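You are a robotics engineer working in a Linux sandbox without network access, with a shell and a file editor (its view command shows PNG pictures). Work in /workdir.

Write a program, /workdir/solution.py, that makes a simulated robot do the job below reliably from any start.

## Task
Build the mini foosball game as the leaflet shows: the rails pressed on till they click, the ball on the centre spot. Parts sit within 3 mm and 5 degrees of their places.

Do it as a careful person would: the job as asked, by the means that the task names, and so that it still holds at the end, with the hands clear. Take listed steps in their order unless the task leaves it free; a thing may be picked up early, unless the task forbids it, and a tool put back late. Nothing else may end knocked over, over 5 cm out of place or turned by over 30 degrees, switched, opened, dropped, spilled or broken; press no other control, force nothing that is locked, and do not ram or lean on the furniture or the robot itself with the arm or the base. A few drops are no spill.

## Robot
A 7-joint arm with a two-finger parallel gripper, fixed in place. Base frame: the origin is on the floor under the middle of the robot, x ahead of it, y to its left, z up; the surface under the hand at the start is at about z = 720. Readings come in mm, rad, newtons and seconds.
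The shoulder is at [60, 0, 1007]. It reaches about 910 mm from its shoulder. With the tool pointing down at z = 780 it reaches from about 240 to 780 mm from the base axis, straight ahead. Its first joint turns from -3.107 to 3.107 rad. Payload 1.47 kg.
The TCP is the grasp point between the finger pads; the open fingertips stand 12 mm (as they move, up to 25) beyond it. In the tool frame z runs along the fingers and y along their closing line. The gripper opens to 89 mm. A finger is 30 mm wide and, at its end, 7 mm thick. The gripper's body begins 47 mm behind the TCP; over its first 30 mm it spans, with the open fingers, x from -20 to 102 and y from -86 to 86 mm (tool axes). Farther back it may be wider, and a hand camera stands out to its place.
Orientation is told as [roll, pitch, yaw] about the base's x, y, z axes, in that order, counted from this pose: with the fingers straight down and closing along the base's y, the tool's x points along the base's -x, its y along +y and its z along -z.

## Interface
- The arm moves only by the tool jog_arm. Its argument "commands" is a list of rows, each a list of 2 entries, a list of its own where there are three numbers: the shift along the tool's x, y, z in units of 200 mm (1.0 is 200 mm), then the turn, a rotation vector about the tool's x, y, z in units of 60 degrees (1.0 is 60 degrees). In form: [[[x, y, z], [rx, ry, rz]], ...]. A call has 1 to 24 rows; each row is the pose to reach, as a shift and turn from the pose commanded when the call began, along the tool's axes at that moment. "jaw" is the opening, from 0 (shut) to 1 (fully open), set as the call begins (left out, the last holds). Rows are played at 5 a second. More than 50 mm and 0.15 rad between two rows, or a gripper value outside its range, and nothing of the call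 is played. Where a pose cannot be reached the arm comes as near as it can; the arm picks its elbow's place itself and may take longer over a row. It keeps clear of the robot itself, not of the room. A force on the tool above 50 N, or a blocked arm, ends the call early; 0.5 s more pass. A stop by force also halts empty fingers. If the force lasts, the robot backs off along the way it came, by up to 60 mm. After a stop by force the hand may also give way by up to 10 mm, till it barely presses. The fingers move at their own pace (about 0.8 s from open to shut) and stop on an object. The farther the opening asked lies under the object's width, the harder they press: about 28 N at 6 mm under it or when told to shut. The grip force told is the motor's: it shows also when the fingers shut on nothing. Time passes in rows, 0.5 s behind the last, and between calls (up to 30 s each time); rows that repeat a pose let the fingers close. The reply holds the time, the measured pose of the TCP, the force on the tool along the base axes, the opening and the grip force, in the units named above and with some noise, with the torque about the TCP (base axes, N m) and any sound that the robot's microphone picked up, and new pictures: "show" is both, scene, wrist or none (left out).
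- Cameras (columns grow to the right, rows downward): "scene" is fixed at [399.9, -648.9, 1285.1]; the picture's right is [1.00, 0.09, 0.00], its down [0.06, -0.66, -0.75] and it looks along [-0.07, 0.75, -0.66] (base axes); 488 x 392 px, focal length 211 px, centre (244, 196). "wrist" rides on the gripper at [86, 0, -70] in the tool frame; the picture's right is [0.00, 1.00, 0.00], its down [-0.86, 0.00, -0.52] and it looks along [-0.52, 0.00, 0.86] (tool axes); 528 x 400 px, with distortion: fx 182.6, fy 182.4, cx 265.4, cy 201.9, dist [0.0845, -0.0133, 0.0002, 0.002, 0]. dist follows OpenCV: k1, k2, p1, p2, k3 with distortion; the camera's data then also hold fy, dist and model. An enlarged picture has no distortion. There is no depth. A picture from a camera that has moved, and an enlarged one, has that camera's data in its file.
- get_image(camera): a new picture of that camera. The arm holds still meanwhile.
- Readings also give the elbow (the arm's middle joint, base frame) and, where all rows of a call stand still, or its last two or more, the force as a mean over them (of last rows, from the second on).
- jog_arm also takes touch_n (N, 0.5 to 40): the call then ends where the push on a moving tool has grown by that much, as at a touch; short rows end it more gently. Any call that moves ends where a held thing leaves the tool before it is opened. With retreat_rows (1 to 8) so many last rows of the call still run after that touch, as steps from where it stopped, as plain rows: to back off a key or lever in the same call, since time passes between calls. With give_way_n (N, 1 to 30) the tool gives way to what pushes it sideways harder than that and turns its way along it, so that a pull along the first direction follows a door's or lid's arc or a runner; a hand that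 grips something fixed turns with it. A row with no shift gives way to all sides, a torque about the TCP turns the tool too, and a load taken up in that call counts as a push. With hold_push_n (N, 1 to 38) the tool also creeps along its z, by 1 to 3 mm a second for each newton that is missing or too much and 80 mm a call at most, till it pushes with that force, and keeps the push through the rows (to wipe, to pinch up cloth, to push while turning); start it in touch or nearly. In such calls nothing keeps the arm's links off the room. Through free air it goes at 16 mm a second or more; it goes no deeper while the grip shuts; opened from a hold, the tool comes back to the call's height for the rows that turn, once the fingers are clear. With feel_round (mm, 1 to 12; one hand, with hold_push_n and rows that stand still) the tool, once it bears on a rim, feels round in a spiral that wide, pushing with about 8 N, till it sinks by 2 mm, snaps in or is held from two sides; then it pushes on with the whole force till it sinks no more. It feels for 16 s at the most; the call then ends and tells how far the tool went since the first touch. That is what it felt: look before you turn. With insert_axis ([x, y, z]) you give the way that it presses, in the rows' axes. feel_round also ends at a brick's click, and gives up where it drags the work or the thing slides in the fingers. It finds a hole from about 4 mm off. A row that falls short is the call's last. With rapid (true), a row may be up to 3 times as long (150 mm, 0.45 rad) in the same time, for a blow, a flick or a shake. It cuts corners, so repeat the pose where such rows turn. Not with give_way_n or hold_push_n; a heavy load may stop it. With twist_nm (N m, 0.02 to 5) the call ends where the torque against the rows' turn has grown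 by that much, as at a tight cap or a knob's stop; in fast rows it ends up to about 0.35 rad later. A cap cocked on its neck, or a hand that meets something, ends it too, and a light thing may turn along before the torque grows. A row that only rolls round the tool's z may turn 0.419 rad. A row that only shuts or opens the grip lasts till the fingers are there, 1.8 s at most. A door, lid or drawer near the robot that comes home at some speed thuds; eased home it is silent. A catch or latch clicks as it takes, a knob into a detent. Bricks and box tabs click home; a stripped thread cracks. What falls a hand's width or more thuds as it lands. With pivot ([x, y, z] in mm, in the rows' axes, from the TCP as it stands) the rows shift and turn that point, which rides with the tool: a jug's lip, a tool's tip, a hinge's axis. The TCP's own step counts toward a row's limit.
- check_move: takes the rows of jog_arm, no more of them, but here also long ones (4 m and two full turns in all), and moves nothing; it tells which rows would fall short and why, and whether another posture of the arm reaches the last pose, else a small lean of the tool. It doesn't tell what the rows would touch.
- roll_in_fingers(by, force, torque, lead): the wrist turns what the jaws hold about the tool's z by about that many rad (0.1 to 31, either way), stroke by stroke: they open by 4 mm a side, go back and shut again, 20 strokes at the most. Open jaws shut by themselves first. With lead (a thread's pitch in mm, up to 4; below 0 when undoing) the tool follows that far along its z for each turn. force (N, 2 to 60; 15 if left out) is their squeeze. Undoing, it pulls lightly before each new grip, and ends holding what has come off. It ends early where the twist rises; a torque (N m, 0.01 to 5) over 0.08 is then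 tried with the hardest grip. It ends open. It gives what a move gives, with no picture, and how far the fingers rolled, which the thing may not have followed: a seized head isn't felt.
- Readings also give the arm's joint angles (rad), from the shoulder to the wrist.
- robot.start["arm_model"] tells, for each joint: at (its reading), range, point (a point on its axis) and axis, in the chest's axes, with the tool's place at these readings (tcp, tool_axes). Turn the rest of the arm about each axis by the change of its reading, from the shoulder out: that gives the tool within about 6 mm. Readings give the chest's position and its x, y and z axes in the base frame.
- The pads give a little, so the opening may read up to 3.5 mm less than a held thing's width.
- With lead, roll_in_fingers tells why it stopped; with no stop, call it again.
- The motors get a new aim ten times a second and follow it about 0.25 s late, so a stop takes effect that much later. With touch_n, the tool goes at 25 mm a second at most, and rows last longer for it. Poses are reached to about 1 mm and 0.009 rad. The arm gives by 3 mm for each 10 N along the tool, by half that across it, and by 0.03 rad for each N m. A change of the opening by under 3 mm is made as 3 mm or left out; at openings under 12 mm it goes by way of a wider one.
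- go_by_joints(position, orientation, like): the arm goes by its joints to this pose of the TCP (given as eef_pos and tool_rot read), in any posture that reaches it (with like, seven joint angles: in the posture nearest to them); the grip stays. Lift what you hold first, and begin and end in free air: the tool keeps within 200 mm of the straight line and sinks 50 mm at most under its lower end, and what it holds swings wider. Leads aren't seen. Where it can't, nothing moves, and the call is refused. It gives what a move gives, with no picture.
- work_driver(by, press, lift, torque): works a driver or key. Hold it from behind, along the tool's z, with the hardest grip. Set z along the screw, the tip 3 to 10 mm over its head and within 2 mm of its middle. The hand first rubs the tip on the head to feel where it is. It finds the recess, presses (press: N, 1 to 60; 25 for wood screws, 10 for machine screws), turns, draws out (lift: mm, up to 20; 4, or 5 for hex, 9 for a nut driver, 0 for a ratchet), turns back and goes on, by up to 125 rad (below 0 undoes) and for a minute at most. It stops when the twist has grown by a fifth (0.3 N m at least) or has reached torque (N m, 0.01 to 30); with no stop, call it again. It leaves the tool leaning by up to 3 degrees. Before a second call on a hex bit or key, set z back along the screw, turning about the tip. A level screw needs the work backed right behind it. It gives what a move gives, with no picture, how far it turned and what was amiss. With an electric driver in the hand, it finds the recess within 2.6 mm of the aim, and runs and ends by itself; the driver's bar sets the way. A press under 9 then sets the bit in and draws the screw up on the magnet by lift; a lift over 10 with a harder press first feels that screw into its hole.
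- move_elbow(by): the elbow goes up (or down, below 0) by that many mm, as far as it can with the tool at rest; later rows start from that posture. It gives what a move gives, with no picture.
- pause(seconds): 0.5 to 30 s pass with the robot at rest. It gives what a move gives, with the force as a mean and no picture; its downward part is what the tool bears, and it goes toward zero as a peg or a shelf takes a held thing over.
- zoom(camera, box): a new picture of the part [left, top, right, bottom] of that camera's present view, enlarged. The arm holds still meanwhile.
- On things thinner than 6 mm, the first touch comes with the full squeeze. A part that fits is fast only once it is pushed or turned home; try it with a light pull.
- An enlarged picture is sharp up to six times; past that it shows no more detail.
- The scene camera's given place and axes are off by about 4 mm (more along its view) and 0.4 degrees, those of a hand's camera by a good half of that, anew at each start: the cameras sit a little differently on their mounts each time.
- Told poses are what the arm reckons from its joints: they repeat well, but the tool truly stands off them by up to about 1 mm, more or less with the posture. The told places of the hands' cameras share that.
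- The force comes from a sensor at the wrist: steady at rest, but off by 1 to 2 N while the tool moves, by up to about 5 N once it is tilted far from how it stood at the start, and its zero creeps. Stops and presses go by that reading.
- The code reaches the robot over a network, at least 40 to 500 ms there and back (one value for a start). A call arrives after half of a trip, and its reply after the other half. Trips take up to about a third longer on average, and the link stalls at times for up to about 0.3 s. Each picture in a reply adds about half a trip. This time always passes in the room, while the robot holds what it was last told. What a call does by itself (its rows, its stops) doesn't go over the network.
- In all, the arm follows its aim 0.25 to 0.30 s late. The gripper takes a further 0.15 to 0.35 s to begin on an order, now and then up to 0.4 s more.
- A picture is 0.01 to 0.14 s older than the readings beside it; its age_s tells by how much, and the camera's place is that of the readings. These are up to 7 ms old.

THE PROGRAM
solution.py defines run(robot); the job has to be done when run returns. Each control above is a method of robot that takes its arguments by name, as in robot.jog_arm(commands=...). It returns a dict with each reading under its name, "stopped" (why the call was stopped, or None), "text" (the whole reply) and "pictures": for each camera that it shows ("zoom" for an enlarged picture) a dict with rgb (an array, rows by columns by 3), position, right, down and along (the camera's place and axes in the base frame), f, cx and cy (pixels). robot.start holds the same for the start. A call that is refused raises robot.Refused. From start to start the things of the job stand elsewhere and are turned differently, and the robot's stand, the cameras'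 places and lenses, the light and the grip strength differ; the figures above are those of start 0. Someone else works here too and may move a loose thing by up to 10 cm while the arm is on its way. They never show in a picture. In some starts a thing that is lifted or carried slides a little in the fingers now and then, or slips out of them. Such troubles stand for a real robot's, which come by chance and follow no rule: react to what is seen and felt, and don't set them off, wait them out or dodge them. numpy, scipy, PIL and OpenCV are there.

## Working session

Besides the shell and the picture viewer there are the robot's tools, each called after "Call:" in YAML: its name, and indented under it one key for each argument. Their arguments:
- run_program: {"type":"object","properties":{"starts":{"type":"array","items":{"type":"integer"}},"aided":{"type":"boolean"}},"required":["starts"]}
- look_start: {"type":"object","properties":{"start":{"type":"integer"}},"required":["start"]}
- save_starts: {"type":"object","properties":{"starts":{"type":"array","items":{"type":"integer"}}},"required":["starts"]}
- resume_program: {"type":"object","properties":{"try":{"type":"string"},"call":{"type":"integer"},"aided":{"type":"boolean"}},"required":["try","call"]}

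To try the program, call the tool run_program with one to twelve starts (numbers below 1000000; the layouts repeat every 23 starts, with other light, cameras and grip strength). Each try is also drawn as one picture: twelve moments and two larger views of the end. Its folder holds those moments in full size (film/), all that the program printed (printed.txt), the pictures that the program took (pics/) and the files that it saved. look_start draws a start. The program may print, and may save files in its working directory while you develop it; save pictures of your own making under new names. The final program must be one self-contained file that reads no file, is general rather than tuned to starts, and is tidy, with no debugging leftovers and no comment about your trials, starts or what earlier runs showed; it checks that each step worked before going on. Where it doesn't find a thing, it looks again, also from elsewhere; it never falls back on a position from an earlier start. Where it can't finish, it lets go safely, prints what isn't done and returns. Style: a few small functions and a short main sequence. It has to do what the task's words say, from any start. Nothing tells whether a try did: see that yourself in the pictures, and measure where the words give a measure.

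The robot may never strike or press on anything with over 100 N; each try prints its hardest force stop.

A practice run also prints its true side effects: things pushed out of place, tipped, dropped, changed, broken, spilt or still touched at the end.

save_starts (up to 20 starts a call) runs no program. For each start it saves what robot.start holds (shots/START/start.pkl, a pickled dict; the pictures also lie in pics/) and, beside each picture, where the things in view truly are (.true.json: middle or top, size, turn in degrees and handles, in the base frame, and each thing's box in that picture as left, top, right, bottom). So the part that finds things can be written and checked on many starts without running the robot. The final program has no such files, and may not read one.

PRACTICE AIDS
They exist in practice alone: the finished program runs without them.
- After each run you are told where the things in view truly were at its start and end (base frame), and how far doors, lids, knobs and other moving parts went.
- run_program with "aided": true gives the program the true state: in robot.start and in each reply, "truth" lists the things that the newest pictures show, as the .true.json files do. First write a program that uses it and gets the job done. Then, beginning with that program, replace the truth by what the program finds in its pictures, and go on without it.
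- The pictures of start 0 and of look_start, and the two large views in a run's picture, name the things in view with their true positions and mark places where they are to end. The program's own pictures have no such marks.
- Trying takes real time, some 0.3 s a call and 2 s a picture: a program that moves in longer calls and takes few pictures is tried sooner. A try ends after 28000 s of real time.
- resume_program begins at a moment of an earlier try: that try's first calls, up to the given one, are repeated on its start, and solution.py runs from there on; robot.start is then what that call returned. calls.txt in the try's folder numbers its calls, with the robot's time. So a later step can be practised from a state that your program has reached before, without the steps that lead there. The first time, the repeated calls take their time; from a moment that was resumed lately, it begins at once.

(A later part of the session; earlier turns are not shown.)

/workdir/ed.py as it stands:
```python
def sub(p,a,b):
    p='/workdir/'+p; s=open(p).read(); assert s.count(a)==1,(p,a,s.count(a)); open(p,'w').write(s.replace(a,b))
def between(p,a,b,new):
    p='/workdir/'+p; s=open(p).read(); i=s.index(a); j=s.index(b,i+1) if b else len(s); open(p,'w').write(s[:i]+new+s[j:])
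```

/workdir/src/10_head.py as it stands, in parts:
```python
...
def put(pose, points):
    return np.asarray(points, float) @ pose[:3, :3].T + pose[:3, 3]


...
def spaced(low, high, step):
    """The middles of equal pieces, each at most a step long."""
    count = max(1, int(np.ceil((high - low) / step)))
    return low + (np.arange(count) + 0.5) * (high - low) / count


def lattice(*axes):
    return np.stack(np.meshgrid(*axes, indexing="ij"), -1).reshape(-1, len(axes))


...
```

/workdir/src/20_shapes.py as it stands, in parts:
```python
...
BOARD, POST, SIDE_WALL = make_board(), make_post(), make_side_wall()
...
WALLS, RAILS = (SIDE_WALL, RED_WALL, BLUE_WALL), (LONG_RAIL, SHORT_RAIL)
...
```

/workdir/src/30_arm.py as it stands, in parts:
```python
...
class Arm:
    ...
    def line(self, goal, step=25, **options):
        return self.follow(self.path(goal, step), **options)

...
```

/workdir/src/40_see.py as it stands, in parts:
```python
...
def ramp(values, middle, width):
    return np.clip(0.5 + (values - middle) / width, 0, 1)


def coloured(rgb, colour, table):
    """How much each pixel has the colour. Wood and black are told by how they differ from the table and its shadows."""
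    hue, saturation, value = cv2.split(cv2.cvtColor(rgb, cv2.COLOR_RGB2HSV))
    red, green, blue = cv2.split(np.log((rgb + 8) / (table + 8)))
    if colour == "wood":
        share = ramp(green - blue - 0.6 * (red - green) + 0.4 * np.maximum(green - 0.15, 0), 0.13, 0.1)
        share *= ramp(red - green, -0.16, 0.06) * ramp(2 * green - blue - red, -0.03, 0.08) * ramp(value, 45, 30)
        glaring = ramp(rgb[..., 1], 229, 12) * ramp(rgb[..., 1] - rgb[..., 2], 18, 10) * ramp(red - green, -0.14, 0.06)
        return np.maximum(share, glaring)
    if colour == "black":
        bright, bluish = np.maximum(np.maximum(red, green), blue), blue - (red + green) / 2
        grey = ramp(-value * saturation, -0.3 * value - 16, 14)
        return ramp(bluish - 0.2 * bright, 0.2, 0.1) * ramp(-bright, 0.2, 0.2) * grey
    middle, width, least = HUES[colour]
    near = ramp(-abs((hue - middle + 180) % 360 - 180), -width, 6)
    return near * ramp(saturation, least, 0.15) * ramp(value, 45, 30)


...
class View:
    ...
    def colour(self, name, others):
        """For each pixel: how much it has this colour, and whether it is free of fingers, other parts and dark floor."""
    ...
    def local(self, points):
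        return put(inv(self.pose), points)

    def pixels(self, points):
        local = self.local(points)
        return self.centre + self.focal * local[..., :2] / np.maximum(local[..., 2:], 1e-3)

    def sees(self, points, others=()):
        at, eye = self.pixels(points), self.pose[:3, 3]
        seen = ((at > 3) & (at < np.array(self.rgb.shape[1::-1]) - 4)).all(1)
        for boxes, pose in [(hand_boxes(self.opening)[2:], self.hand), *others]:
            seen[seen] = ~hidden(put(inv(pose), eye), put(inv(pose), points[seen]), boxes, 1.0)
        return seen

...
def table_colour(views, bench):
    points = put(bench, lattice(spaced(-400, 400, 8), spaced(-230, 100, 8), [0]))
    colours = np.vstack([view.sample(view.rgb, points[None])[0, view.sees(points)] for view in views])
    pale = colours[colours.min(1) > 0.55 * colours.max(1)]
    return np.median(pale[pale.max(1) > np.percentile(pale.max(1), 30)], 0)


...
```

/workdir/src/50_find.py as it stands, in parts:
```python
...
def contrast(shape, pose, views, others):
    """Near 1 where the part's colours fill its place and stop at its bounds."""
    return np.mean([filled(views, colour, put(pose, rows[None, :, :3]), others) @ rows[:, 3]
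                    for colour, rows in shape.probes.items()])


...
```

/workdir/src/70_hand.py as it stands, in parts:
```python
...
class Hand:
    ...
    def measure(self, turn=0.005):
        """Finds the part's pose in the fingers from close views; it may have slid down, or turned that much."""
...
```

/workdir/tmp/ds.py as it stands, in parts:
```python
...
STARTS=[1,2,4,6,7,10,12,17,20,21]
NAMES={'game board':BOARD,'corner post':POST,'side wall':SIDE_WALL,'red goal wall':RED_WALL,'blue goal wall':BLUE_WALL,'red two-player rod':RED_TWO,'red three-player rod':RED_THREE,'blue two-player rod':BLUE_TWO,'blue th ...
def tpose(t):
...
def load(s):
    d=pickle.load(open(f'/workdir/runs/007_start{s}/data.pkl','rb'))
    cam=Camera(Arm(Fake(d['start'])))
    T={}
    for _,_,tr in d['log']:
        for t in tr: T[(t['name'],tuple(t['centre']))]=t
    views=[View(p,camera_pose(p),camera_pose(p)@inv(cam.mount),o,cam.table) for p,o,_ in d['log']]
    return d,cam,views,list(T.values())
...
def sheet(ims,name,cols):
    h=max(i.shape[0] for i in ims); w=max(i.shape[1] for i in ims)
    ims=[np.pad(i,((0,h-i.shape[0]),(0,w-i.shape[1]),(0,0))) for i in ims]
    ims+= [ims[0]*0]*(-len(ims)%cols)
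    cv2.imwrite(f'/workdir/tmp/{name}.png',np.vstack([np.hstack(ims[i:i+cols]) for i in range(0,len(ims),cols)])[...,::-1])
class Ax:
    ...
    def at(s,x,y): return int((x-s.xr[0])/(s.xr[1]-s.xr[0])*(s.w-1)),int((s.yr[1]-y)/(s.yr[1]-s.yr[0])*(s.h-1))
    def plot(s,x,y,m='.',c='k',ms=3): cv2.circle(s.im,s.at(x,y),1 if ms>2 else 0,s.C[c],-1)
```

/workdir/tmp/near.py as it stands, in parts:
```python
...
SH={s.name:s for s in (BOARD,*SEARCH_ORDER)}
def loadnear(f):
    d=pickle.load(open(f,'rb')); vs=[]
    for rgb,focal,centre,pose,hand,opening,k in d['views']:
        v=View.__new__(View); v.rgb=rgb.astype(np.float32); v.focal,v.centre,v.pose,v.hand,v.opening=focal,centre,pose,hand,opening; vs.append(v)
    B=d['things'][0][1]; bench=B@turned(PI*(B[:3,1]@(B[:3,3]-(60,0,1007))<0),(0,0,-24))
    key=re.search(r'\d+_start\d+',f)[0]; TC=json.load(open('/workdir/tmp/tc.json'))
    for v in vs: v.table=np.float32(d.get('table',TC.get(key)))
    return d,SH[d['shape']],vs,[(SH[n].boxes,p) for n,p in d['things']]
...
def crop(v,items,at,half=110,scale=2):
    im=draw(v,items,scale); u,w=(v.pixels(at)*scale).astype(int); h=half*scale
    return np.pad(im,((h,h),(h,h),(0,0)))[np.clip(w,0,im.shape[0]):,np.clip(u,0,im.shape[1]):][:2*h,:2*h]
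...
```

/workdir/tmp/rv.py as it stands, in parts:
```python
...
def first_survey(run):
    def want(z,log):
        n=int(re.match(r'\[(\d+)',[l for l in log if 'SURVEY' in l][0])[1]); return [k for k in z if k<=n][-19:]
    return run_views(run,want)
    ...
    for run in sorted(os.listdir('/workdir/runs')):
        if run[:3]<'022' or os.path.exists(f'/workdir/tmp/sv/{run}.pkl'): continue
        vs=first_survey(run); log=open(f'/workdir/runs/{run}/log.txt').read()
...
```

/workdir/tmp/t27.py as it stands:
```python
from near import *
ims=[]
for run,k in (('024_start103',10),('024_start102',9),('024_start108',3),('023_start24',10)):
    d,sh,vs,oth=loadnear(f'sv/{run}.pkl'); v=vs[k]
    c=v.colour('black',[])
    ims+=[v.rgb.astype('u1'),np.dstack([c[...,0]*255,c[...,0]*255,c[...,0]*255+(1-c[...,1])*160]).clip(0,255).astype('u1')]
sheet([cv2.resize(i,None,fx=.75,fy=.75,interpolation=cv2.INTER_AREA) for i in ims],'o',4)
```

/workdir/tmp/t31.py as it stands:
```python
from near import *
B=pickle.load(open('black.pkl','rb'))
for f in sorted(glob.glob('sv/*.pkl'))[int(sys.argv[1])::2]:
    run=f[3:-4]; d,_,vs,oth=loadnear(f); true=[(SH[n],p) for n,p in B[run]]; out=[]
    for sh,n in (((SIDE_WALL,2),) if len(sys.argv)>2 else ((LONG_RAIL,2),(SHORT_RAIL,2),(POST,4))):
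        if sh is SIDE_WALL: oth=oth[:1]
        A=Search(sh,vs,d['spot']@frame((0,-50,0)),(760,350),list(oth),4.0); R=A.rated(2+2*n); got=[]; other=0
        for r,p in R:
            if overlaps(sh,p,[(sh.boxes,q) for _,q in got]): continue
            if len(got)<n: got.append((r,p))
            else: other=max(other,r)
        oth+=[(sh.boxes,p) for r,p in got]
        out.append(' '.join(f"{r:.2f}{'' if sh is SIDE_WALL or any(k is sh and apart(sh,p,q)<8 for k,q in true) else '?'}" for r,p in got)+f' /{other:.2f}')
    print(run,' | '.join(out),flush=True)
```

```bash
cd /workdir/tmp && (python3 t31.py 0 > a0.txt & python3 t31.py 1 > a1.txt; wait; cat a0.txt a1.txt | sort); cat tc.json | head -c 900; python3 t27.py
```

```text
022_start26 0.33 0.32 /0.04 | 0.36 0.14? /0.07 | 0.41 0.37 0.37 0.31 /0.05
023_start24 0.31 0.31 /0.09 | 0.31 0.29 /0.05 | 0.46 0.40 0.35 0.19 /0.03
023_start25 0.35 0.35 /0.08 | 0.34 0.32 /0.07 | 0.39 0.38 0.36 0.33 /0.05
023_start27 0.37 0.35 /0.07 | 0.35 0.32 /0.04 | 0.36 0.35 0.33 0.33 /0.06
023_start29 0.50 0.43 /0.24 | 0.57 0.45 /0.10 | 0.50 0.49 0.47 0.26 /0.08
023_start31 0.49 0.42 /0.26 | 0.57 0.51 /0.09 | 0.48 0.46 0.45 0.43 /0.10
023_start32 0.40 0.34 /0.06 | 0.38 0.31 /0.09 | 0.47 0.43 0.36 0.28 /0.06
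023_start35 0.58 0.54 /0.27 | 0.67 0.57 /0.06 | 0.51 0.51 0.46 0.39 /0.13
023_start43 0.53 0.50 /0.24 | 0.55 0.48 /0.12 | 0.43 0.41 0.39 0.38 /0.06
023_start44 0.45 0.45 /0.16 | 0.45 0.28 /0.06 | 0.40 0.35 0.33 0.27 /0.05
024_start100 0.38 0.36 /0.25 | 0.52 0.48 /0.13 | 0.46 0.45 0.45 0.44 /0.08
024_start101 0.30 0.24 /0.10 | 0.29 0.11? /0.09 | 0.36 0.36 0.33 0.29 /0.05
024_start102 0.39 0.29 /0.16 | 0.41 0.36 /0.07 | 0.41 0.38 0.37 0.29 /0.12
024_start103 0.42 0.36 /0.17 | 0.42 0.37? /0.09 | 0.46 0.35 0.34 0.31 /0.09
024_start105 0.53 0.53 /0.23 | 0.62 0.60 /0.10 | 0.43 0.41 0.40 0.37 /0.09
024_start106 0.41 0.40 /0.14 | 0.47 0.37 /0.10 | 0.33 0.32 0.29 0.22 /0.06
024_start107 0.40 0.34 /0.03 | 0.31 0.30 /0.03 | 0.35 0.34 0.29 0.24 /0.04
024_start108 0.43 0.40 /0.24 | 0.50 0.39 /0.03 | 0.47 0.44 0.37 0.36 /0.06
{"022_start26": [152.0, 159.0, 120.0], "023_start24": [152.0, 160.0, 141.0], "023_start25": [152.0, 158.0, 118.0], "023_start27": [177.0, 176.0, 135.0], "023_start29": [158.0, 167.0, 129.0], "023_start31": [179.0, 177.0, 133.0], "023_start32": [150.0, 161.0, 118.0], "023_start35": [165.0, 163.0, 122.0], "023_start43": [178.0, 178.0, 138.0], "023_start44": [162.0, 166.0, 126.0], "024_start100": [173.0, 173.0, 136.0], "024_start101": [150.0, 163.0, 121.0], "024_start102": [157.0, 168.0, 140.0], "024_start103": [107.0, 116.0, 111.0], "024_start105": [165.0, 159.0, 119.0], "024_start106": [136.0, 137.0, 110.0], "024_start107": [168.0, 179.0, 133.0], "024_start108": [147.0, 157.0, 134.0]}
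```

View /workdir/tmp/o.png

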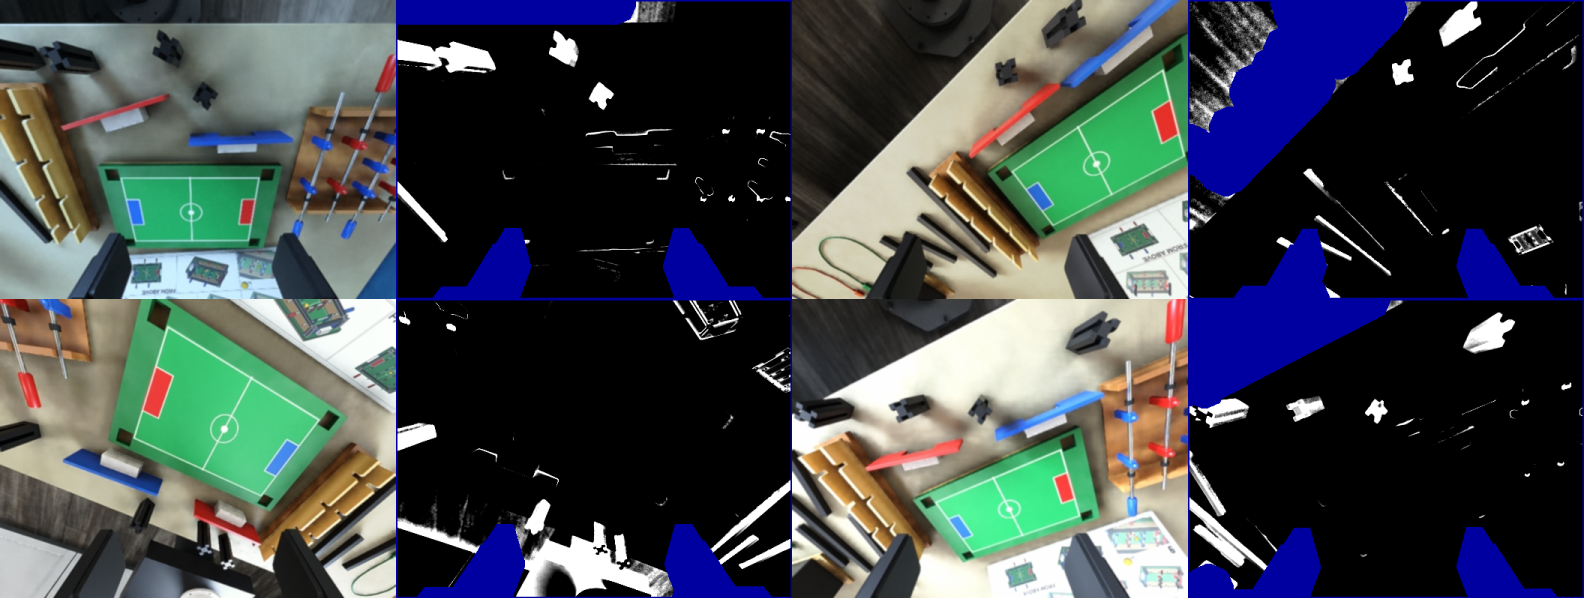

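```bash
cd /workdir/tmp && cat > t29.py <<'E'
from near import *
B=pickle.load(open('black.pkl','rb')); ims=[]
for run in ['024_start103','022_start26','024_start101','024_start102','024_start107','023_start35']:
    d,_,vs,oth=loadnear(f'sv/{run}.pkl'); items=[(SH[n],p) for n,p in B[run]]
    ax=Ax((-2.6,.6),(-.7,.7),.4,.2,520,340); rng=np.random.default_rng(0); lv=[]
    for v in vs:
        m=np.zeros(v.rgb.shape[:2],'u1'); mr=m.copy()
        for k,p in items:
            if v.local(p[:3,3])[2]>100:
                for M in (m,)+((mr,) if k in RAILS else ()): cv2.fillConvexPoly(M,cv2.convexHull(v.pixels(put(p,k.corners)).astype(np.int32)),1)
        free=v.colour('black',oth[1:])[...,1]>0
        ins=(cv2.erode(mr,np.ones((5,5)))>0)&free; ring=(cv2.dilate(m,np.ones((19,19)))>0)&(cv2.dilate(m,np.ones((7,7)))==0)&free
        r,g,b=np.moveaxis(np.log((v.rgb+8)/(v.table+8)),2,0); L=np.maximum(np.maximum(r,g),b); C=b-(r+g)/2
        for sel,c in ((ring,'orange'),(ins,'b')):
            idx=np.argwhere(sel)
            for y,x in idx[rng.integers(0,max(1,len(idx)),min(len(idx),500) if len(idx) else 0)][:len(idx)//8]:
                if -2.6<L[y,x]<.6 and abs(C[y,x])<.7: ax.plot(L[y,x],C[y,x],c=c,ms=1)
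    cv2.line(ax.im,ax.at(-2.5,-.3),ax.at(0,.2),(255,0,0))
    cv2.putText(ax.im,run,(30,15),0,.45,(0,0,0)); ims.append(ax.im)
sheet(ims,'o',3)
E
python3 t29.py
```

```text
(no output)
```

View /workdir/tmp/o.png

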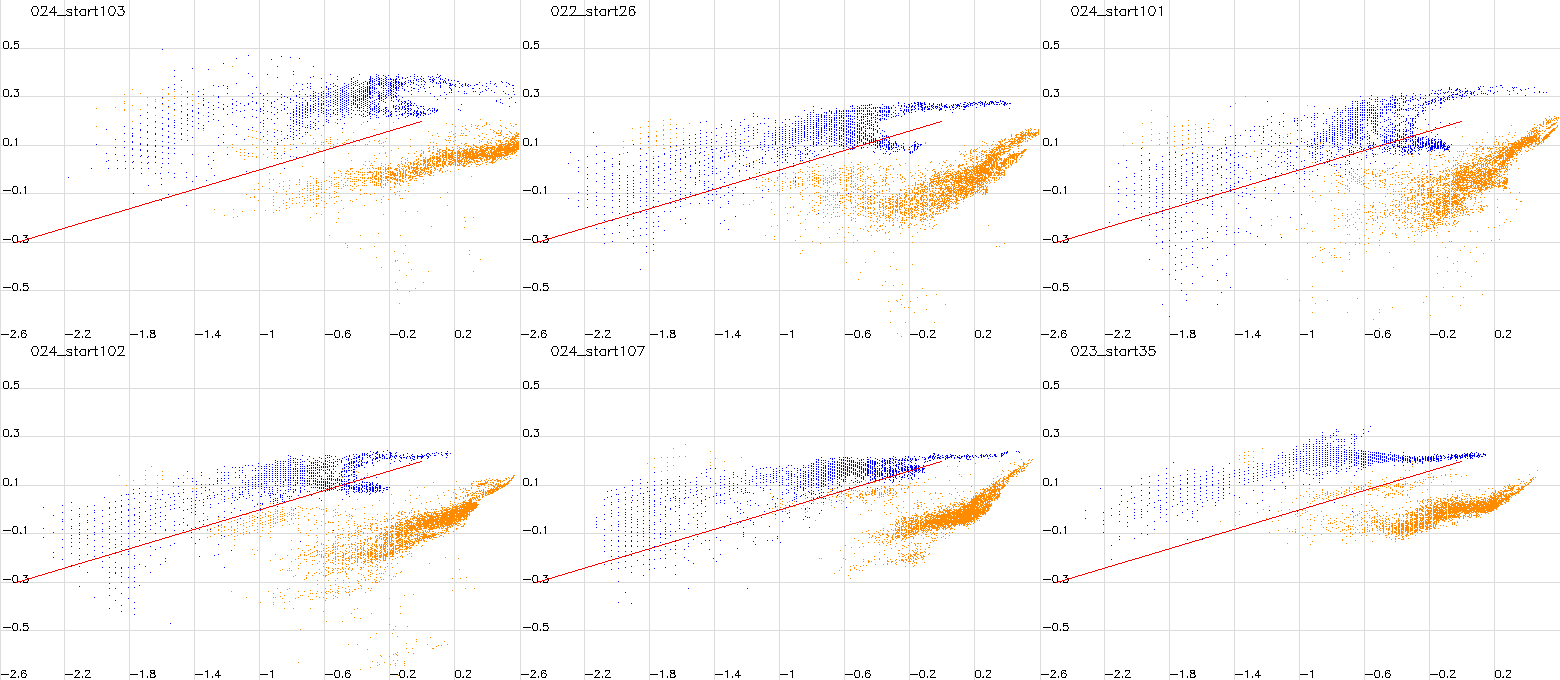

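```bash
cd /workdir && python3 - <<'E'
from ed import *
sub('src/40_see.py','''        return ramp(bluish - 0.2 * bright, 0.2, 0.1) * ramp(-bright, 0.2, 0.2) * grey
''','''        least = np.interp(bright, (-1.7, -1.1, -0.3, 0.1), (-0.4, -0.02, 0.05, 0.16)).astype(np.float32)
        return ramp(bluish, least, 0.08) * ramp(-bright, 0.05, 0.2) * grey
''')
E
cd tmp; (python3 t31.py 0 > a0.txt & python3 t31.py 1 > a1.txt; wait; cat a0.txt a1.txt | sort); python3 t27.py
```

```text
022_start26 0.49 0.43 /0.20 | 0.51 0.43 /0.13 | 0.44 0.41 0.41 0.37 /0.10
023_start24 0.48 0.45 /0.25 | 0.45 0.43 /0.08 | 0.49 0.45 0.40 0.13 /0.07
023_start25 0.53 0.49 /0.16 | 0.56 0.48 /0.04 | 0.43 0.39 0.37 0.37 /0.05
023_start27 0.50 0.49 /0.17 | 0.56 0.43 /0.06 | 0.38 0.35 0.34 0.33 /0.06
023_start29 0.69 0.64 /0.30 | 0.71 0.56 /0.14 | 0.52 0.51 0.48 0.23 /0.09
023_start31 0.57 0.50 /0.23 | 0.68 0.56 /0.10 | 0.46 0.43 0.43 0.39 /0.11
023_start32 0.55 0.52 /0.12 | 0.54 0.50 /0.12 | 0.51 0.47 0.37 0.37 /0.07
023_start35 0.65 0.61 /0.30 | 0.71 0.60 /0.14 | 0.56 0.52 0.46 0.45 /0.13
023_start43 0.66 0.61 /0.20 | 0.67 0.51 /0.13 | 0.43 0.41 0.39 0.38 /0.10
023_start44 0.54 0.52 /0.21 | 0.59 0.38 /0.09 | 0.41 0.41 0.34 0.33 /0.11
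024_start100 0.52 0.47 /0.28 | 0.65 0.57 /0.10 | 0.47 0.45 0.44 0.42 /0.10
024_start101 0.51 0.42 /0.13 | 0.53 0.42 /0.12 | 0.40 0.37 0.36 0.28 /0.12
024_start102 0.58 0.49 /0.24 | 0.60 0.59 /0.11 | 0.42 0.42 0.40 0.40 /0.12
024_start103 0.52 0.43 /0.12 | 0.45 0.45? /0.06 | 0.44 0.35 0.35 0.31 /0.10
024_start105 0.63 0.62 /0.25 | 0.72 0.64 /0.11 | 0.45 0.41 0.41 0.40 /0.07
024_start106 0.53 0.50 /0.18 | 0.56 0.48 /0.08 | 0.40 0.35 0.32 0.18 /0.06
024_start107 0.59 0.51 /0.21 | 0.48 0.41 /0.06 | 0.38 0.36 0.29 0.28 /0.05
024_start108 0.63 0.53 /0.03 | 0.61 0.54 /0.07 | 0.51 0.50 0.41 0.41 /0.09
```

View /workdir/tmp/o.png

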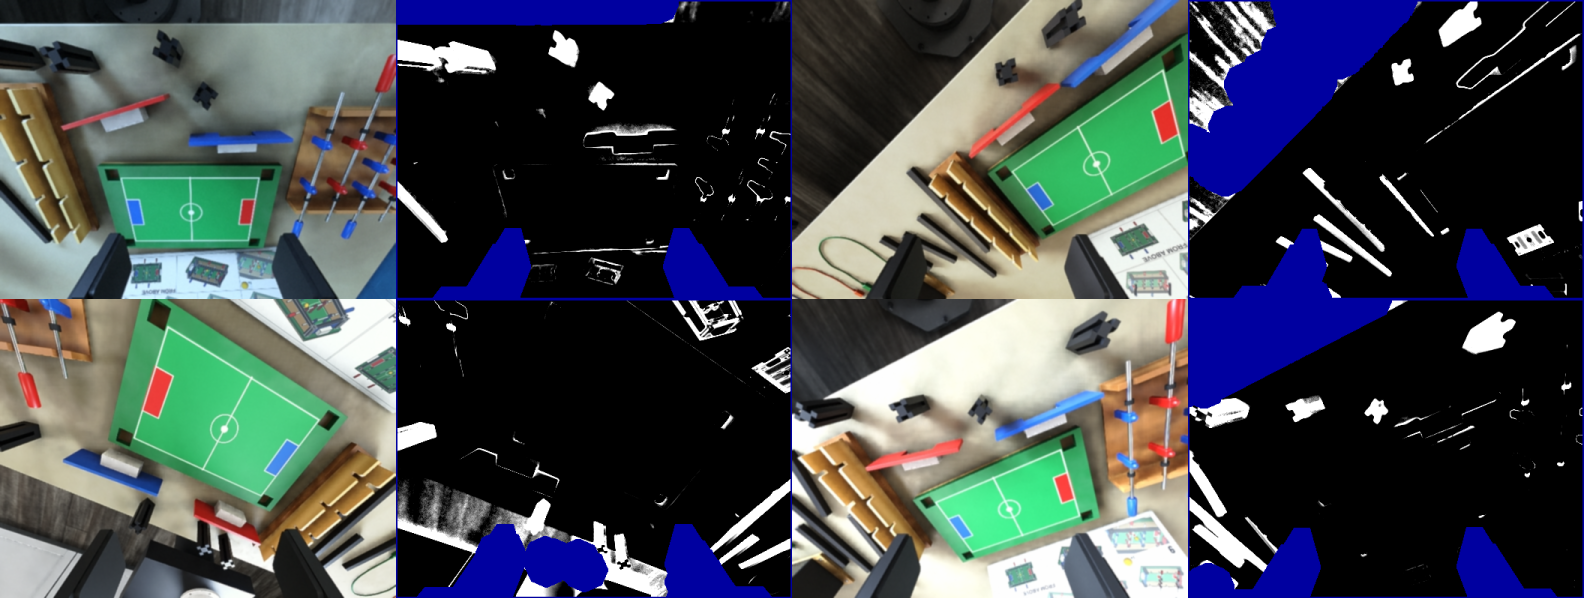

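```bash
cd /workdir/tmp && cat > t32.py <<'E'
from near import *
B=pickle.load(open('black.pkl','rb')); ims=[]
for run in ['023_start24','024_start106','023_start29']:
    d,_,vs,oth=loadnear(f'sv/{run}.pkl'); items=[(SH[n],p) for n,p in B[run] if n=='corner post']
    R=sorted([(contrast(POST,p,vs,oth),i) for i,(k,p) in enumerate(items)]); p=items[R[0][1]][1]; print(run,np.round(R,2)[:,0],(inv(d['spot'])@p)[:3,3].round(),measure(POST,p,vs,3,oth)[0])
    c=put(p,POST.corners).mean(0)
    for v in [v for v in vs if v.sees(c[None])[0]][:9]:
        a=crop(v,[],c,45,2); m=v.colour('black',oth); keep=v.rgb; v.rgb=np.dstack([m[...,0]*255,m[...,0]*255,m[...,0]*255+(1-m[...,1])*160]); b=crop(v,[(POST,p)],c,45,2); v.rgb=keep
        ims.append(np.vstack([a,b]))
    ims+=[ims[0]*0]*(-len(ims)%9)
sheet(ims,'o',9)
E
python3 t32.py
```

```text
023_start24 [0.33 0.58 0.67 0.74] [ 177. -296.    0.] 0.21478742519626418
024_start106 [0.39 0.58 0.62 0.67] [  41. -248.    0.] 0.2120648156189961
023_start29 [0.33 0.64 0.7  0.71] [ -91. -281.   -0.] 0.23007899700438633
```

View /workdir/tmp/o.png

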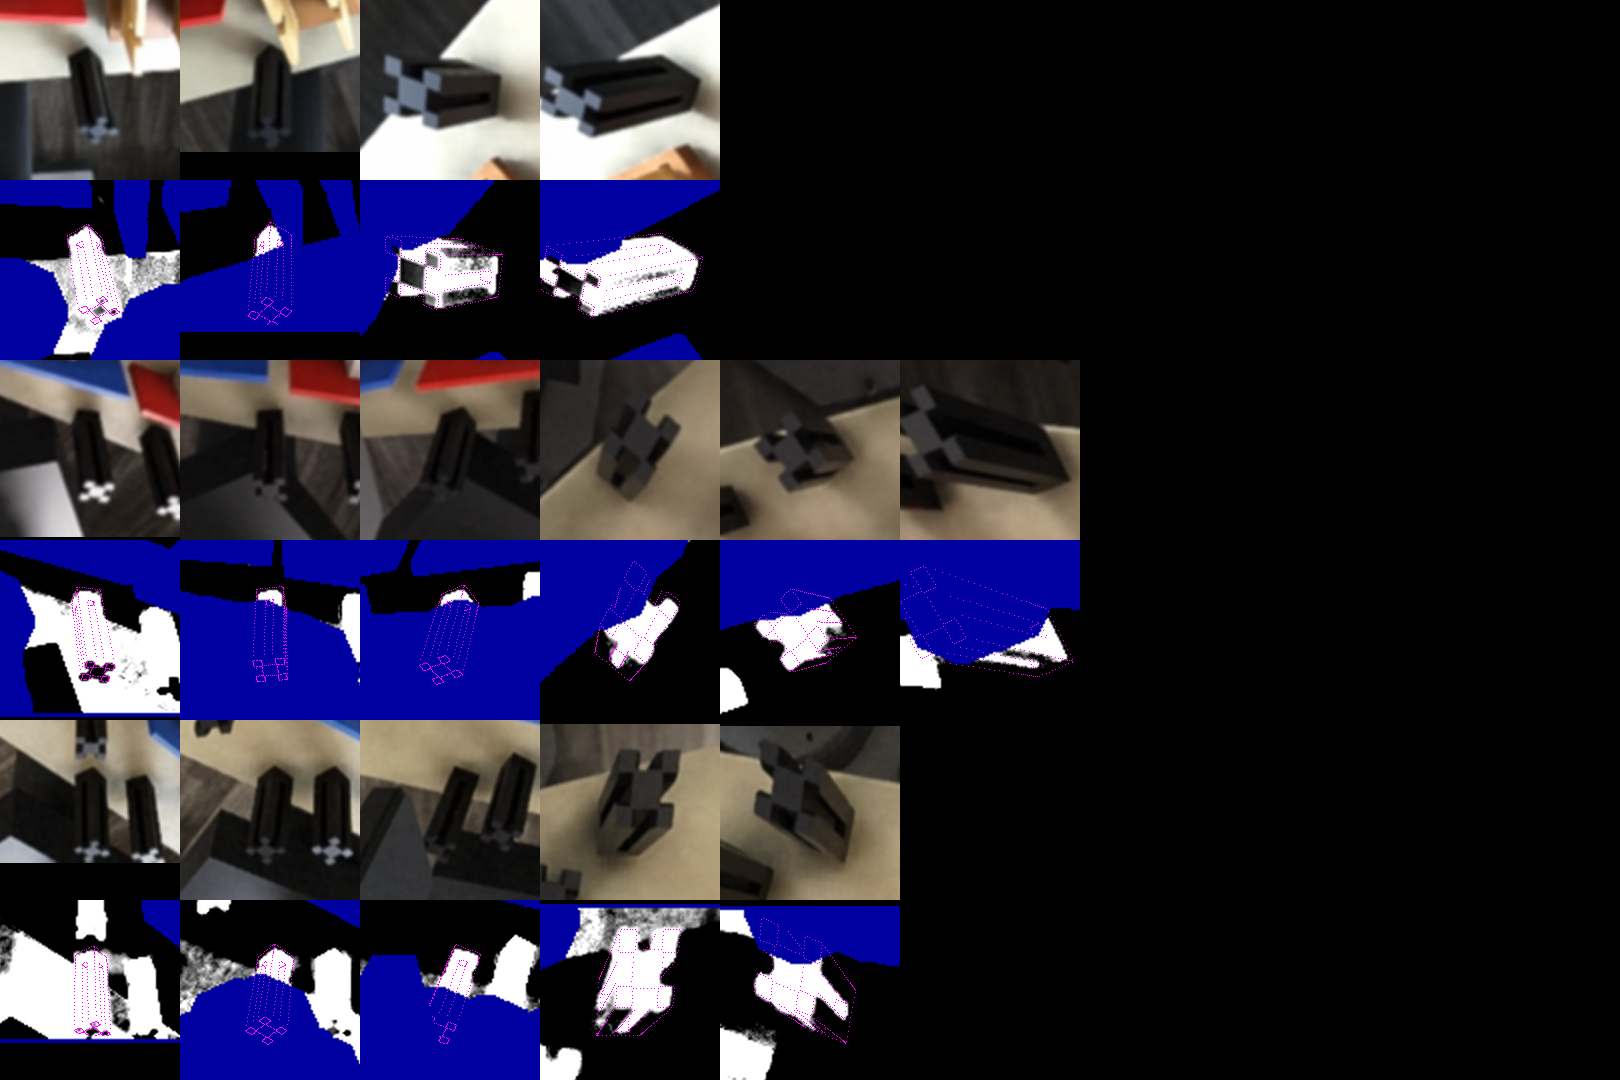

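```bash
cd /workdir/tmp && ls ../runs/024_start*/near*.pkl | awk -F/ '{printf "%s/%s ",substr($3,5),$4}'; echo; (python3 t31.py 0 w > a0.txt & python3 t31.py 1 w > a1.txt; wait; cat a0.txt a1.txt | sort | awk '{printf "%s; ",$0}')
```

```text
start100/near0287.pkl start100/near0402.pkl start100/near0561.pkl start100/near0596.pkl start101/near0141.pkl start102/near0160.pkl start105/near0115.pkl start105/near0151.pkl start105/near0291.pkl start105/near0388.pkl start105/near0571.pkl start105/near0629.pkl start105/near0782.pkl start105/near0880.pkl start105/near0949.pkl start105/near0965.pkl start105/near0991.pkl start105/near1009.pkl start105/near1025.pkl start105/near1041.pkl start105/near1057.pkl start105/near1075.pkl start105/near1092.pkl start105/near1109.pkl start105/near1127.pkl start106/near0100.pkl start107/near0133.pkl start107/near0575.pkl start107/near0695.pkl start107/near0806.pkl start107/near0913.pkl start107/near1030.pkl start107/near1139.pkl start107/near1245.pkl start107/near1350.pkl start107/near1442.pkl start107/near1557.pkl start107/near1668.pkl start107/near1776.pkl start107/near1893.pkl start108/near0118.pkl start108/near0173.pkl 
022_start26 0.14 0.08 /0.01; 023_start24 0.33 0.22 /0.00; 023_start25 0.34 0.29 /0.08; 023_start27 0.14 0.14 /0.03; 023_start29 0.20 0.12 /0.00; 023_start31 0.19 0.13 /0.04; 023_start32 0.17 0.15 /0.01; 023_start35 0.47 0.34 /0.00; 023_start43 0.31 0.18 /0.05; 023_start44 0.18 0.14 /0.05; 024_start100 0.26 0.26 /0.00; 024_start101 0.02 0.01 /0.00; 024_start102 0.30 0.24 /0.00; 024_start103 0.38 0.36 /0.09; 024_start105 0.36 0.31 /0.00; 024_start106 0.31 0.25 /0.00; 024_start107 0.20 0.18 /0.05; 024_start108 0.33 0.32 /0.00; 
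```

```bash
cd /workdir/tmp && cat > t33.py <<'E'
from near import *
ims=[]
for run in sys.argv[1:]:
    d,_,vs,oth=loadnear(f'sv/{run}.pkl'); W=[p for n,p in d['things'] if n=='side wall']; c=put(W[0],SIDE_WALL.corners).mean(0)
    for v in sorted([v for v in vs if v.sees(c[None])[0]],key=lambda v:norm(v.pixels(c)-(264,150)))[:5]:
        a=crop(v,[],c,150,1); m=v.colour('wood',oth[:1]); keep=v.rgb; v.rgb=np.dstack([m[...,0]*255,m[...,0]*255,m[...,0]*255+(1-m[...,1])*160]); b=crop(v,[],c,150,1); v.rgb=keep
        ims.append(np.vstack([a,b]))
    ims+=[ims[0]*0]*(-len(ims)%5)
sheet(ims,'o',5)
E
python3 t33.py 024_start101 022_start26; grep -n "wood" -B3 -A8 ../src_023/40_see.py | head -60
```

```text
7-    return np.clip(0.5 + (values - middle) / width, 0, 1)
8-
9-
10:def wooden(rgb):
11-    """Where a picture is yellower than the table, but not as brown as the stands."""
12-    logs, most = np.log(rgb + 8), rgb.max(2)
13-    table = (most >= np.median(most)) & (rgb.min(2) > 0.55 * most) | (most == most.max())
14-    red, green, blue = np.moveaxis(logs - np.median(logs[table], 0), 2, 0)
15-    share = ramp(green - blue - 0.6 * (red - green) + 0.4 * np.maximum(green - 0.15, 0), 0.13, 0.1)
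16-    share *= ramp(red - green, -0.16, 0.06) * ramp(2 * green - blue - red, -0.03, 0.08) * ramp(most, 45, 30)
17-    glaring = ramp(rgb[..., 1], 229, 12) * ramp(rgb[..., 1] - rgb[..., 2], 18, 10) * ramp(red - green, -0.14, 0.06)
18-    return np.maximum(share, glaring)
--
21-def coloured(rgb, colour):
22-    """How much each pixel has the colour."""
23-    hue, saturation, value = cv2.split(cv2.cvtColor(rgb, cv2.COLOR_RGB2HSV))
24:    if colour == "wood":
25:        return wooden(rgb)
26-    if colour == "black":
27-        dark = ramp(-value * (1 + saturation) / max(np.percentile(value, 75), 150), -0.62, 0.25)
28-        return dark * ramp(-value * saturation, -32, 14)
29-    middle, width, least = HUES[colour]
30-    near = ramp(-abs((hue - middle + 180) % 360 - 180), -width, 6)
31-    return near * ramp(saturation, least, 0.15) * ramp(value, 45, 30)
32-
33-
```

View /workdir/tmp/o.png

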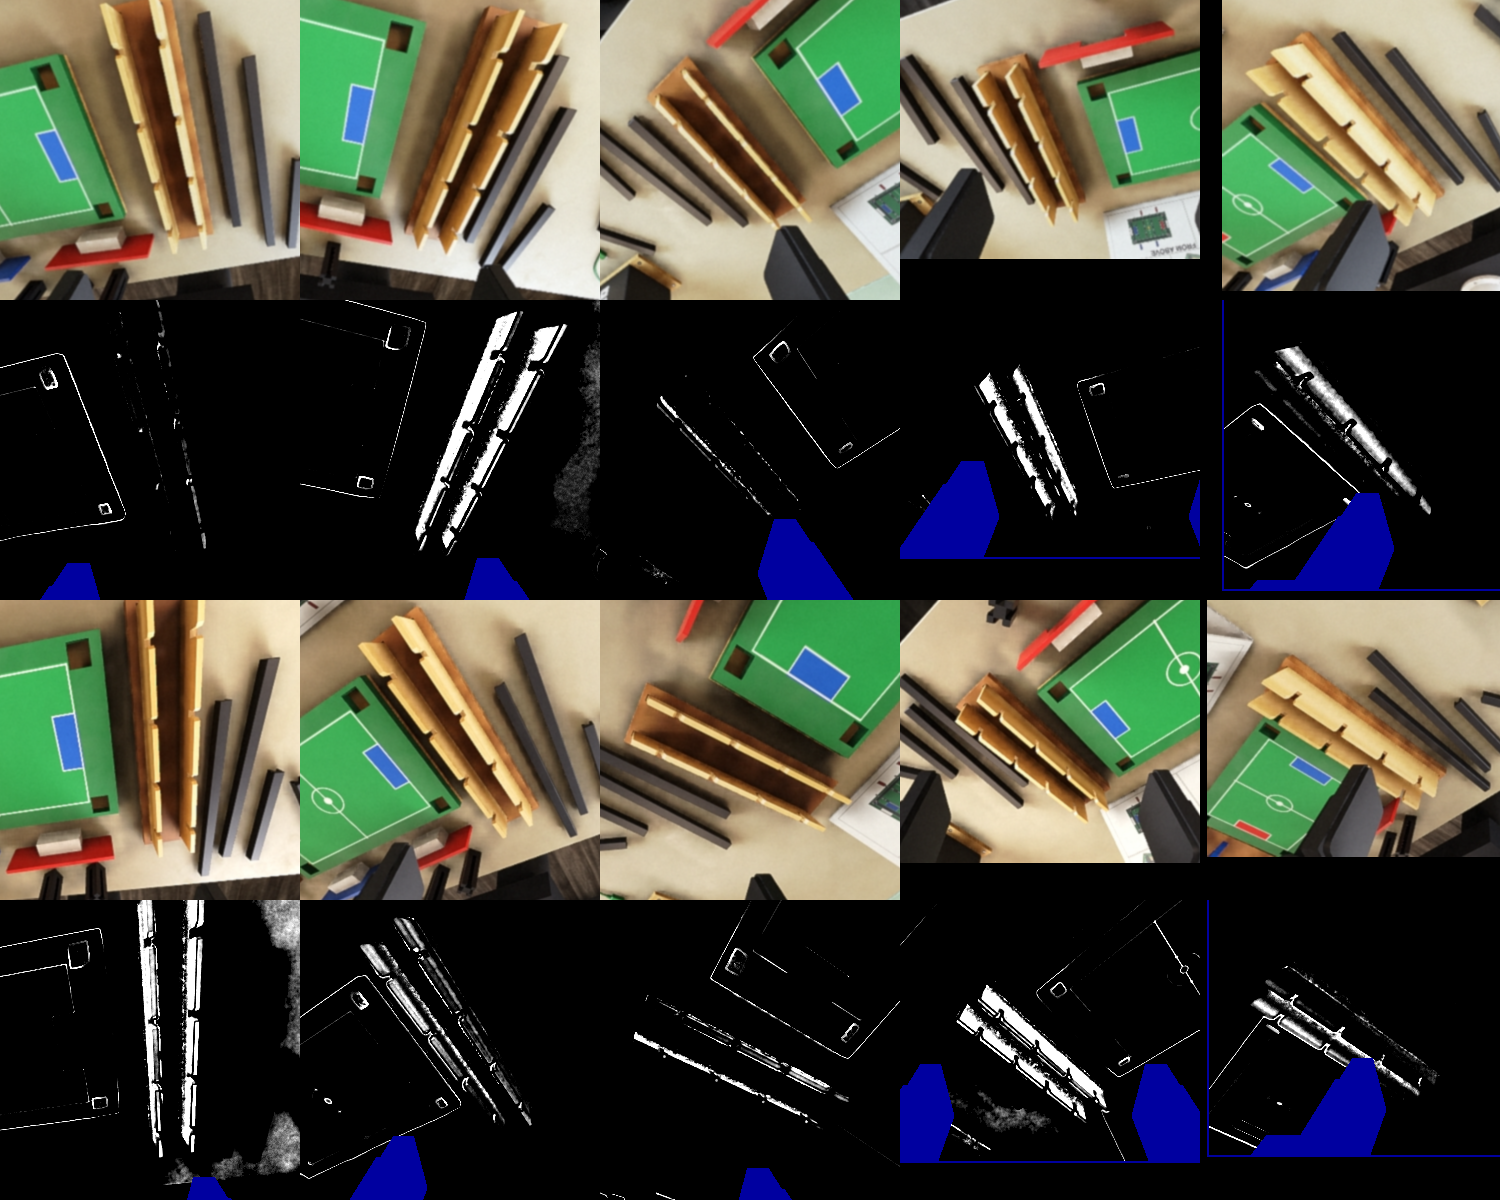

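```bash
cd /workdir && python3 - <<'E'
from ed import *
sub('src/40_see.py','''    points = put(bench, lattice(spaced(-400, 400, 8), spaced(-230, 100, 8), [0]))
''','''    points = lattice(spaced(-400, 400, 8), spaced(-230, 100, 8), [0])
    points = put(bench, points[(abs(points[:, 0]) > 200) | (points[:, 1] < -130)])
''')
E
cd tmp; cat > mktc.py <<'E'
from rv import *
old=json.load(open('tc.json')); new={}
for run in old:
    d=pickle.load(open(f'sv/{run}.pkl','rb')); vs=first_survey(run)
    new[run]=table_colour(vs[:5],d['spot']).round().tolist(); print(run,old[run],new[run],table_colour(vs[5:],d['spot']).round(),[int(table_colour([v],d['spot'])[1]) for v in vs[:5]])
json.dump(new,open('tc.json','w'))
E
python3 mktc.py; python3 t29.py
```

```text
022_start26 [152.0, 159.0, 120.0] [177.0, 152.0, 124.0] [179. 155. 123.] [136, 167, 201, 158, 141]
023_start24 [152.0, 160.0, 141.0] [158.0, 148.0, 131.0] [202. 194. 174.] [147, 133, 121, 174, 131]
023_start25 [152.0, 158.0, 118.0] [156.0, 145.0, 114.0] [171. 158. 123.] [129, 179, 133, 157, 135]
023_start27 [177.0, 176.0, 135.0] [191.0, 170.0, 137.0] [191. 170. 138.] [152, 200, 190, 174, 157]
023_start29 [158.0, 167.0, 129.0] [172.0, 156.0, 128.0] [179. 163. 132.] [135, 181, 187, 153, 146]
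023_start31 [179.0, 177.0, 133.0] [188.0, 171.0, 137.0] [188. 171. 137.] [180, 159, 184, 159, 173]
023_start32 [150.0, 161.0, 118.0] [162.0, 147.0, 118.0] [176. 160. 125.] [142, 155, 138, 157, 141]
023_start35 [165.0, 163.0, 122.0] [183.0, 168.0, 131.0] [182. 168. 132.] [160, 156, 175, 158, 186]
023_start43 [178.0, 178.0, 138.0] [185.0, 171.0, 138.0] [193. 180. 148.] [181, 182, 169, 166, 171]
023_start44 [162.0, 166.0, 126.0] [180.0, 160.0, 132.0] [180. 159. 129.] [158, 145, 150, 159, 164]
024_start100 [173.0, 173.0, 136.0] [181.0, 165.0, 135.0] [184. 167. 139.] [162, 171, 163, 163, 162]
024_start101 [150.0, 163.0, 121.0] [164.0, 142.0, 113.0] [183. 164. 131.] [138, 139, 147, 153, 131]
024_start102 [157.0, 168.0, 140.0] [175.0, 162.0, 139.0] [189. 178. 150.] [155, 167, 147, 169, 153]
024_start103 [107.0, 116.0, 111.0] [106.0, 113.0, 106.0] [129. 135. 130.] [106, 118, 129, 114, 107]
024_start105 [165.0, 159.0, 119.0] [176.0, 156.0, 123.0] [171. 151. 118.] [160, 160, 194, 150, 154]
024_start106 [136.0, 137.0, 110.0] [143.0, 128.0, 108.0] [147. 130. 108.] [130, 125, 160, 129, 117]
024_start107 [168.0, 179.0, 133.0] [182.0, 168.0, 132.0] [190. 176. 138.] [170, 182, 167, 159, 167]
024_start108 [147.0, 157.0, 134.0] [154.0, 147.0, 129.0] [173. 166. 143.] [152, 126, 131, 149, 158]
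```

View /workdir/tmp/o.png

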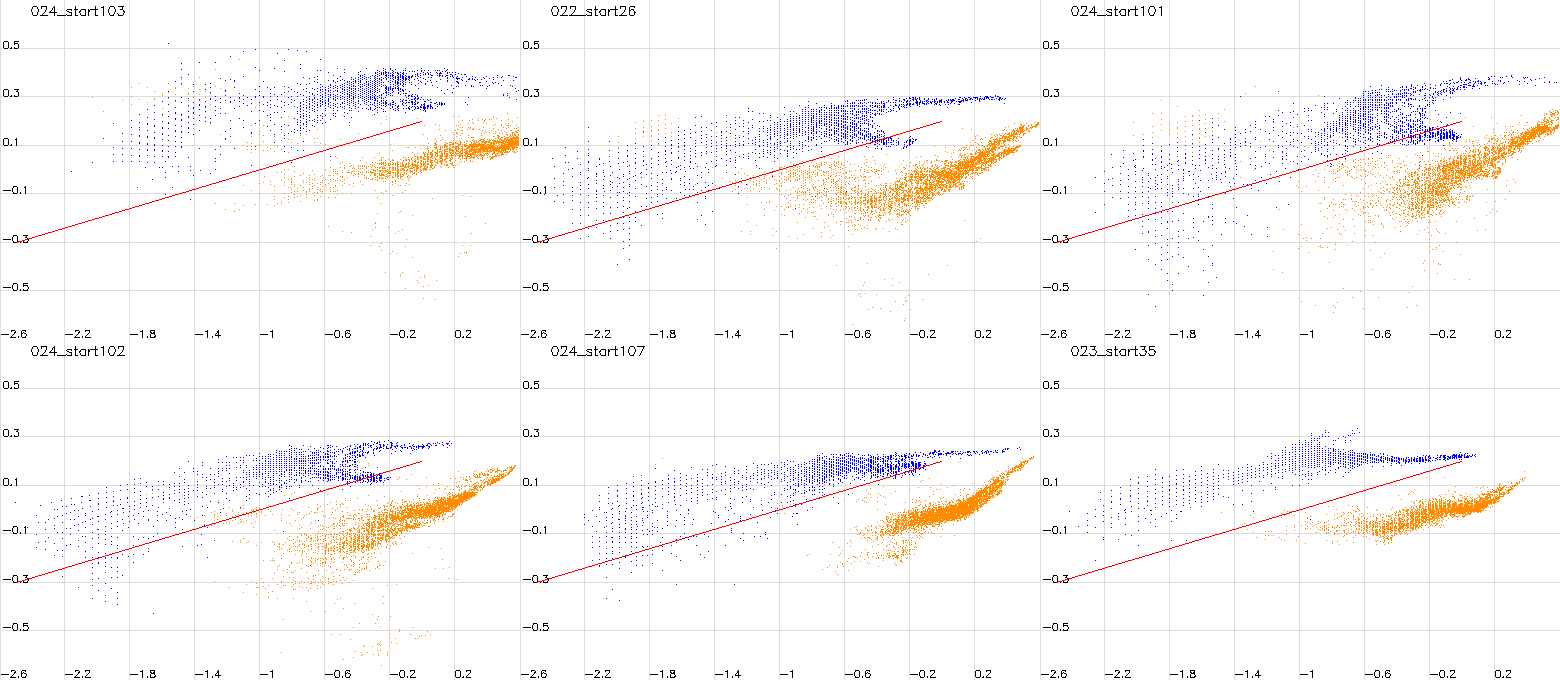

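```bash
cd /workdir && sed -i 's/(-0.4, -0.02, 0.05, 0.16)/(-0.4, -0.01, 0.065, 0.17)/' src/40_see.py && cd tmp && (python3 t31.py 0 w > a0.txt & python3 t31.py 1 w > a1.txt; wait; cat a0.txt a1.txt | sort | awk '{printf "%s; ",$0}'); echo; (python3 t31.py 0 > a0.txt & python3 t31.py 1 > a1.txt; wait; cat a0.txt a1.txt | sort)
```

```text
022_start26 0.38 0.35 /0.00; 023_start24 0.37 0.23 /0.06; 023_start25 0.31 0.31 /0.01; 023_start27 0.28 0.25 /0.06; 023_start29 0.38 0.34 /0.07; 023_start31 0.35 0.33 /0.05; 023_start32 0.35 0.34 /0.07; 023_start35 0.48 0.46 /0.00; 023_start43 0.38 0.28 /0.06; 023_start44 0.35 0.33 /0.04; 024_start100 0.42 0.35 /0.00; 024_start101 0.30 0.25 /0.06; 024_start102 0.36 0.30 /0.07; 024_start103 0.39 0.37 /0.00; 024_start105 0.40 0.39 /0.00; 024_start106 0.37 0.32 /0.06; 024_start107 0.32 0.28 /0.07; 024_start108 0.41 0.40 /0.08; 
022_start26 0.52 0.46 /0.06 | 0.54 0.46 /0.11 | 0.45 0.42 0.42 0.39 /0.06
023_start24 0.45 0.42 /0.09 | 0.40 0.36 /0.07 | 0.50 0.47 0.46 0.25 /0.09
023_start25 0.51 0.47 /0.19 | 0.51 0.45 /0.07 | 0.43 0.39 0.36 0.36 /0.07
023_start27 0.50 0.49 /0.22 | 0.57 0.41 /0.03 | 0.38 0.38 0.34 0.34 /0.05
023_start29 0.69 0.65 /0.31 | 0.71 0.56 /0.08 | 0.53 0.51 0.47 0.28 /0.10
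023_start31 0.61 0.53 /0.29 | 0.70 0.57 /0.04 | 0.47 0.44 0.43 0.42 /0.10
023_start32 0.56 0.50 /0.24 | 0.52 0.50 /0.10 | 0.51 0.46 0.37 0.37 /0.06
023_start35 0.68 0.63 /0.30 | 0.71 0.62 /0.14 | 0.56 0.52 0.47 0.46 /0.12
023_start43 0.66 0.61 /0.20 | 0.67 0.51 /0.08 | 0.43 0.41 0.40 0.39 /0.10
023_start44 0.56 0.53 /0.21 | 0.61 0.39 /0.08 | 0.40 0.39 0.36 0.33 /0.11
024_start100 0.46 0.45 /0.29 | 0.65 0.56 /0.08 | 0.47 0.45 0.45 0.42 /0.08
024_start101 0.51 0.46 /0.12 | 0.54 0.43 /0.10 | 0.41 0.39 0.38 0.27 /0.12
024_start102 0.63 0.54 /0.26 | 0.66 0.61 /0.06 | 0.44 0.42 0.39 0.37 /0.10
024_start103 0.49 0.41 /0.17 | 0.47 0.42? /0.09 | 0.42 0.36 0.35 0.31 /0.10
024_start105 0.65 0.63 /0.25 | 0.72 0.65 /0.12 | 0.47 0.42 0.40 0.39 /0.05
024_start106 0.53 0.51 /0.17 | 0.56 0.48 /0.08 | 0.39 0.35 0.32 0.20 /0.06
024_start107 0.60 0.53 /0.00 | 0.49 0.41 /0.06 | 0.37 0.37 0.32 0.30 /0.04
024_start108 0.59 0.53 /0.24 | 0.58 0.52 /0.06 | 0.53 0.51 0.43 0.43 /0.08
```

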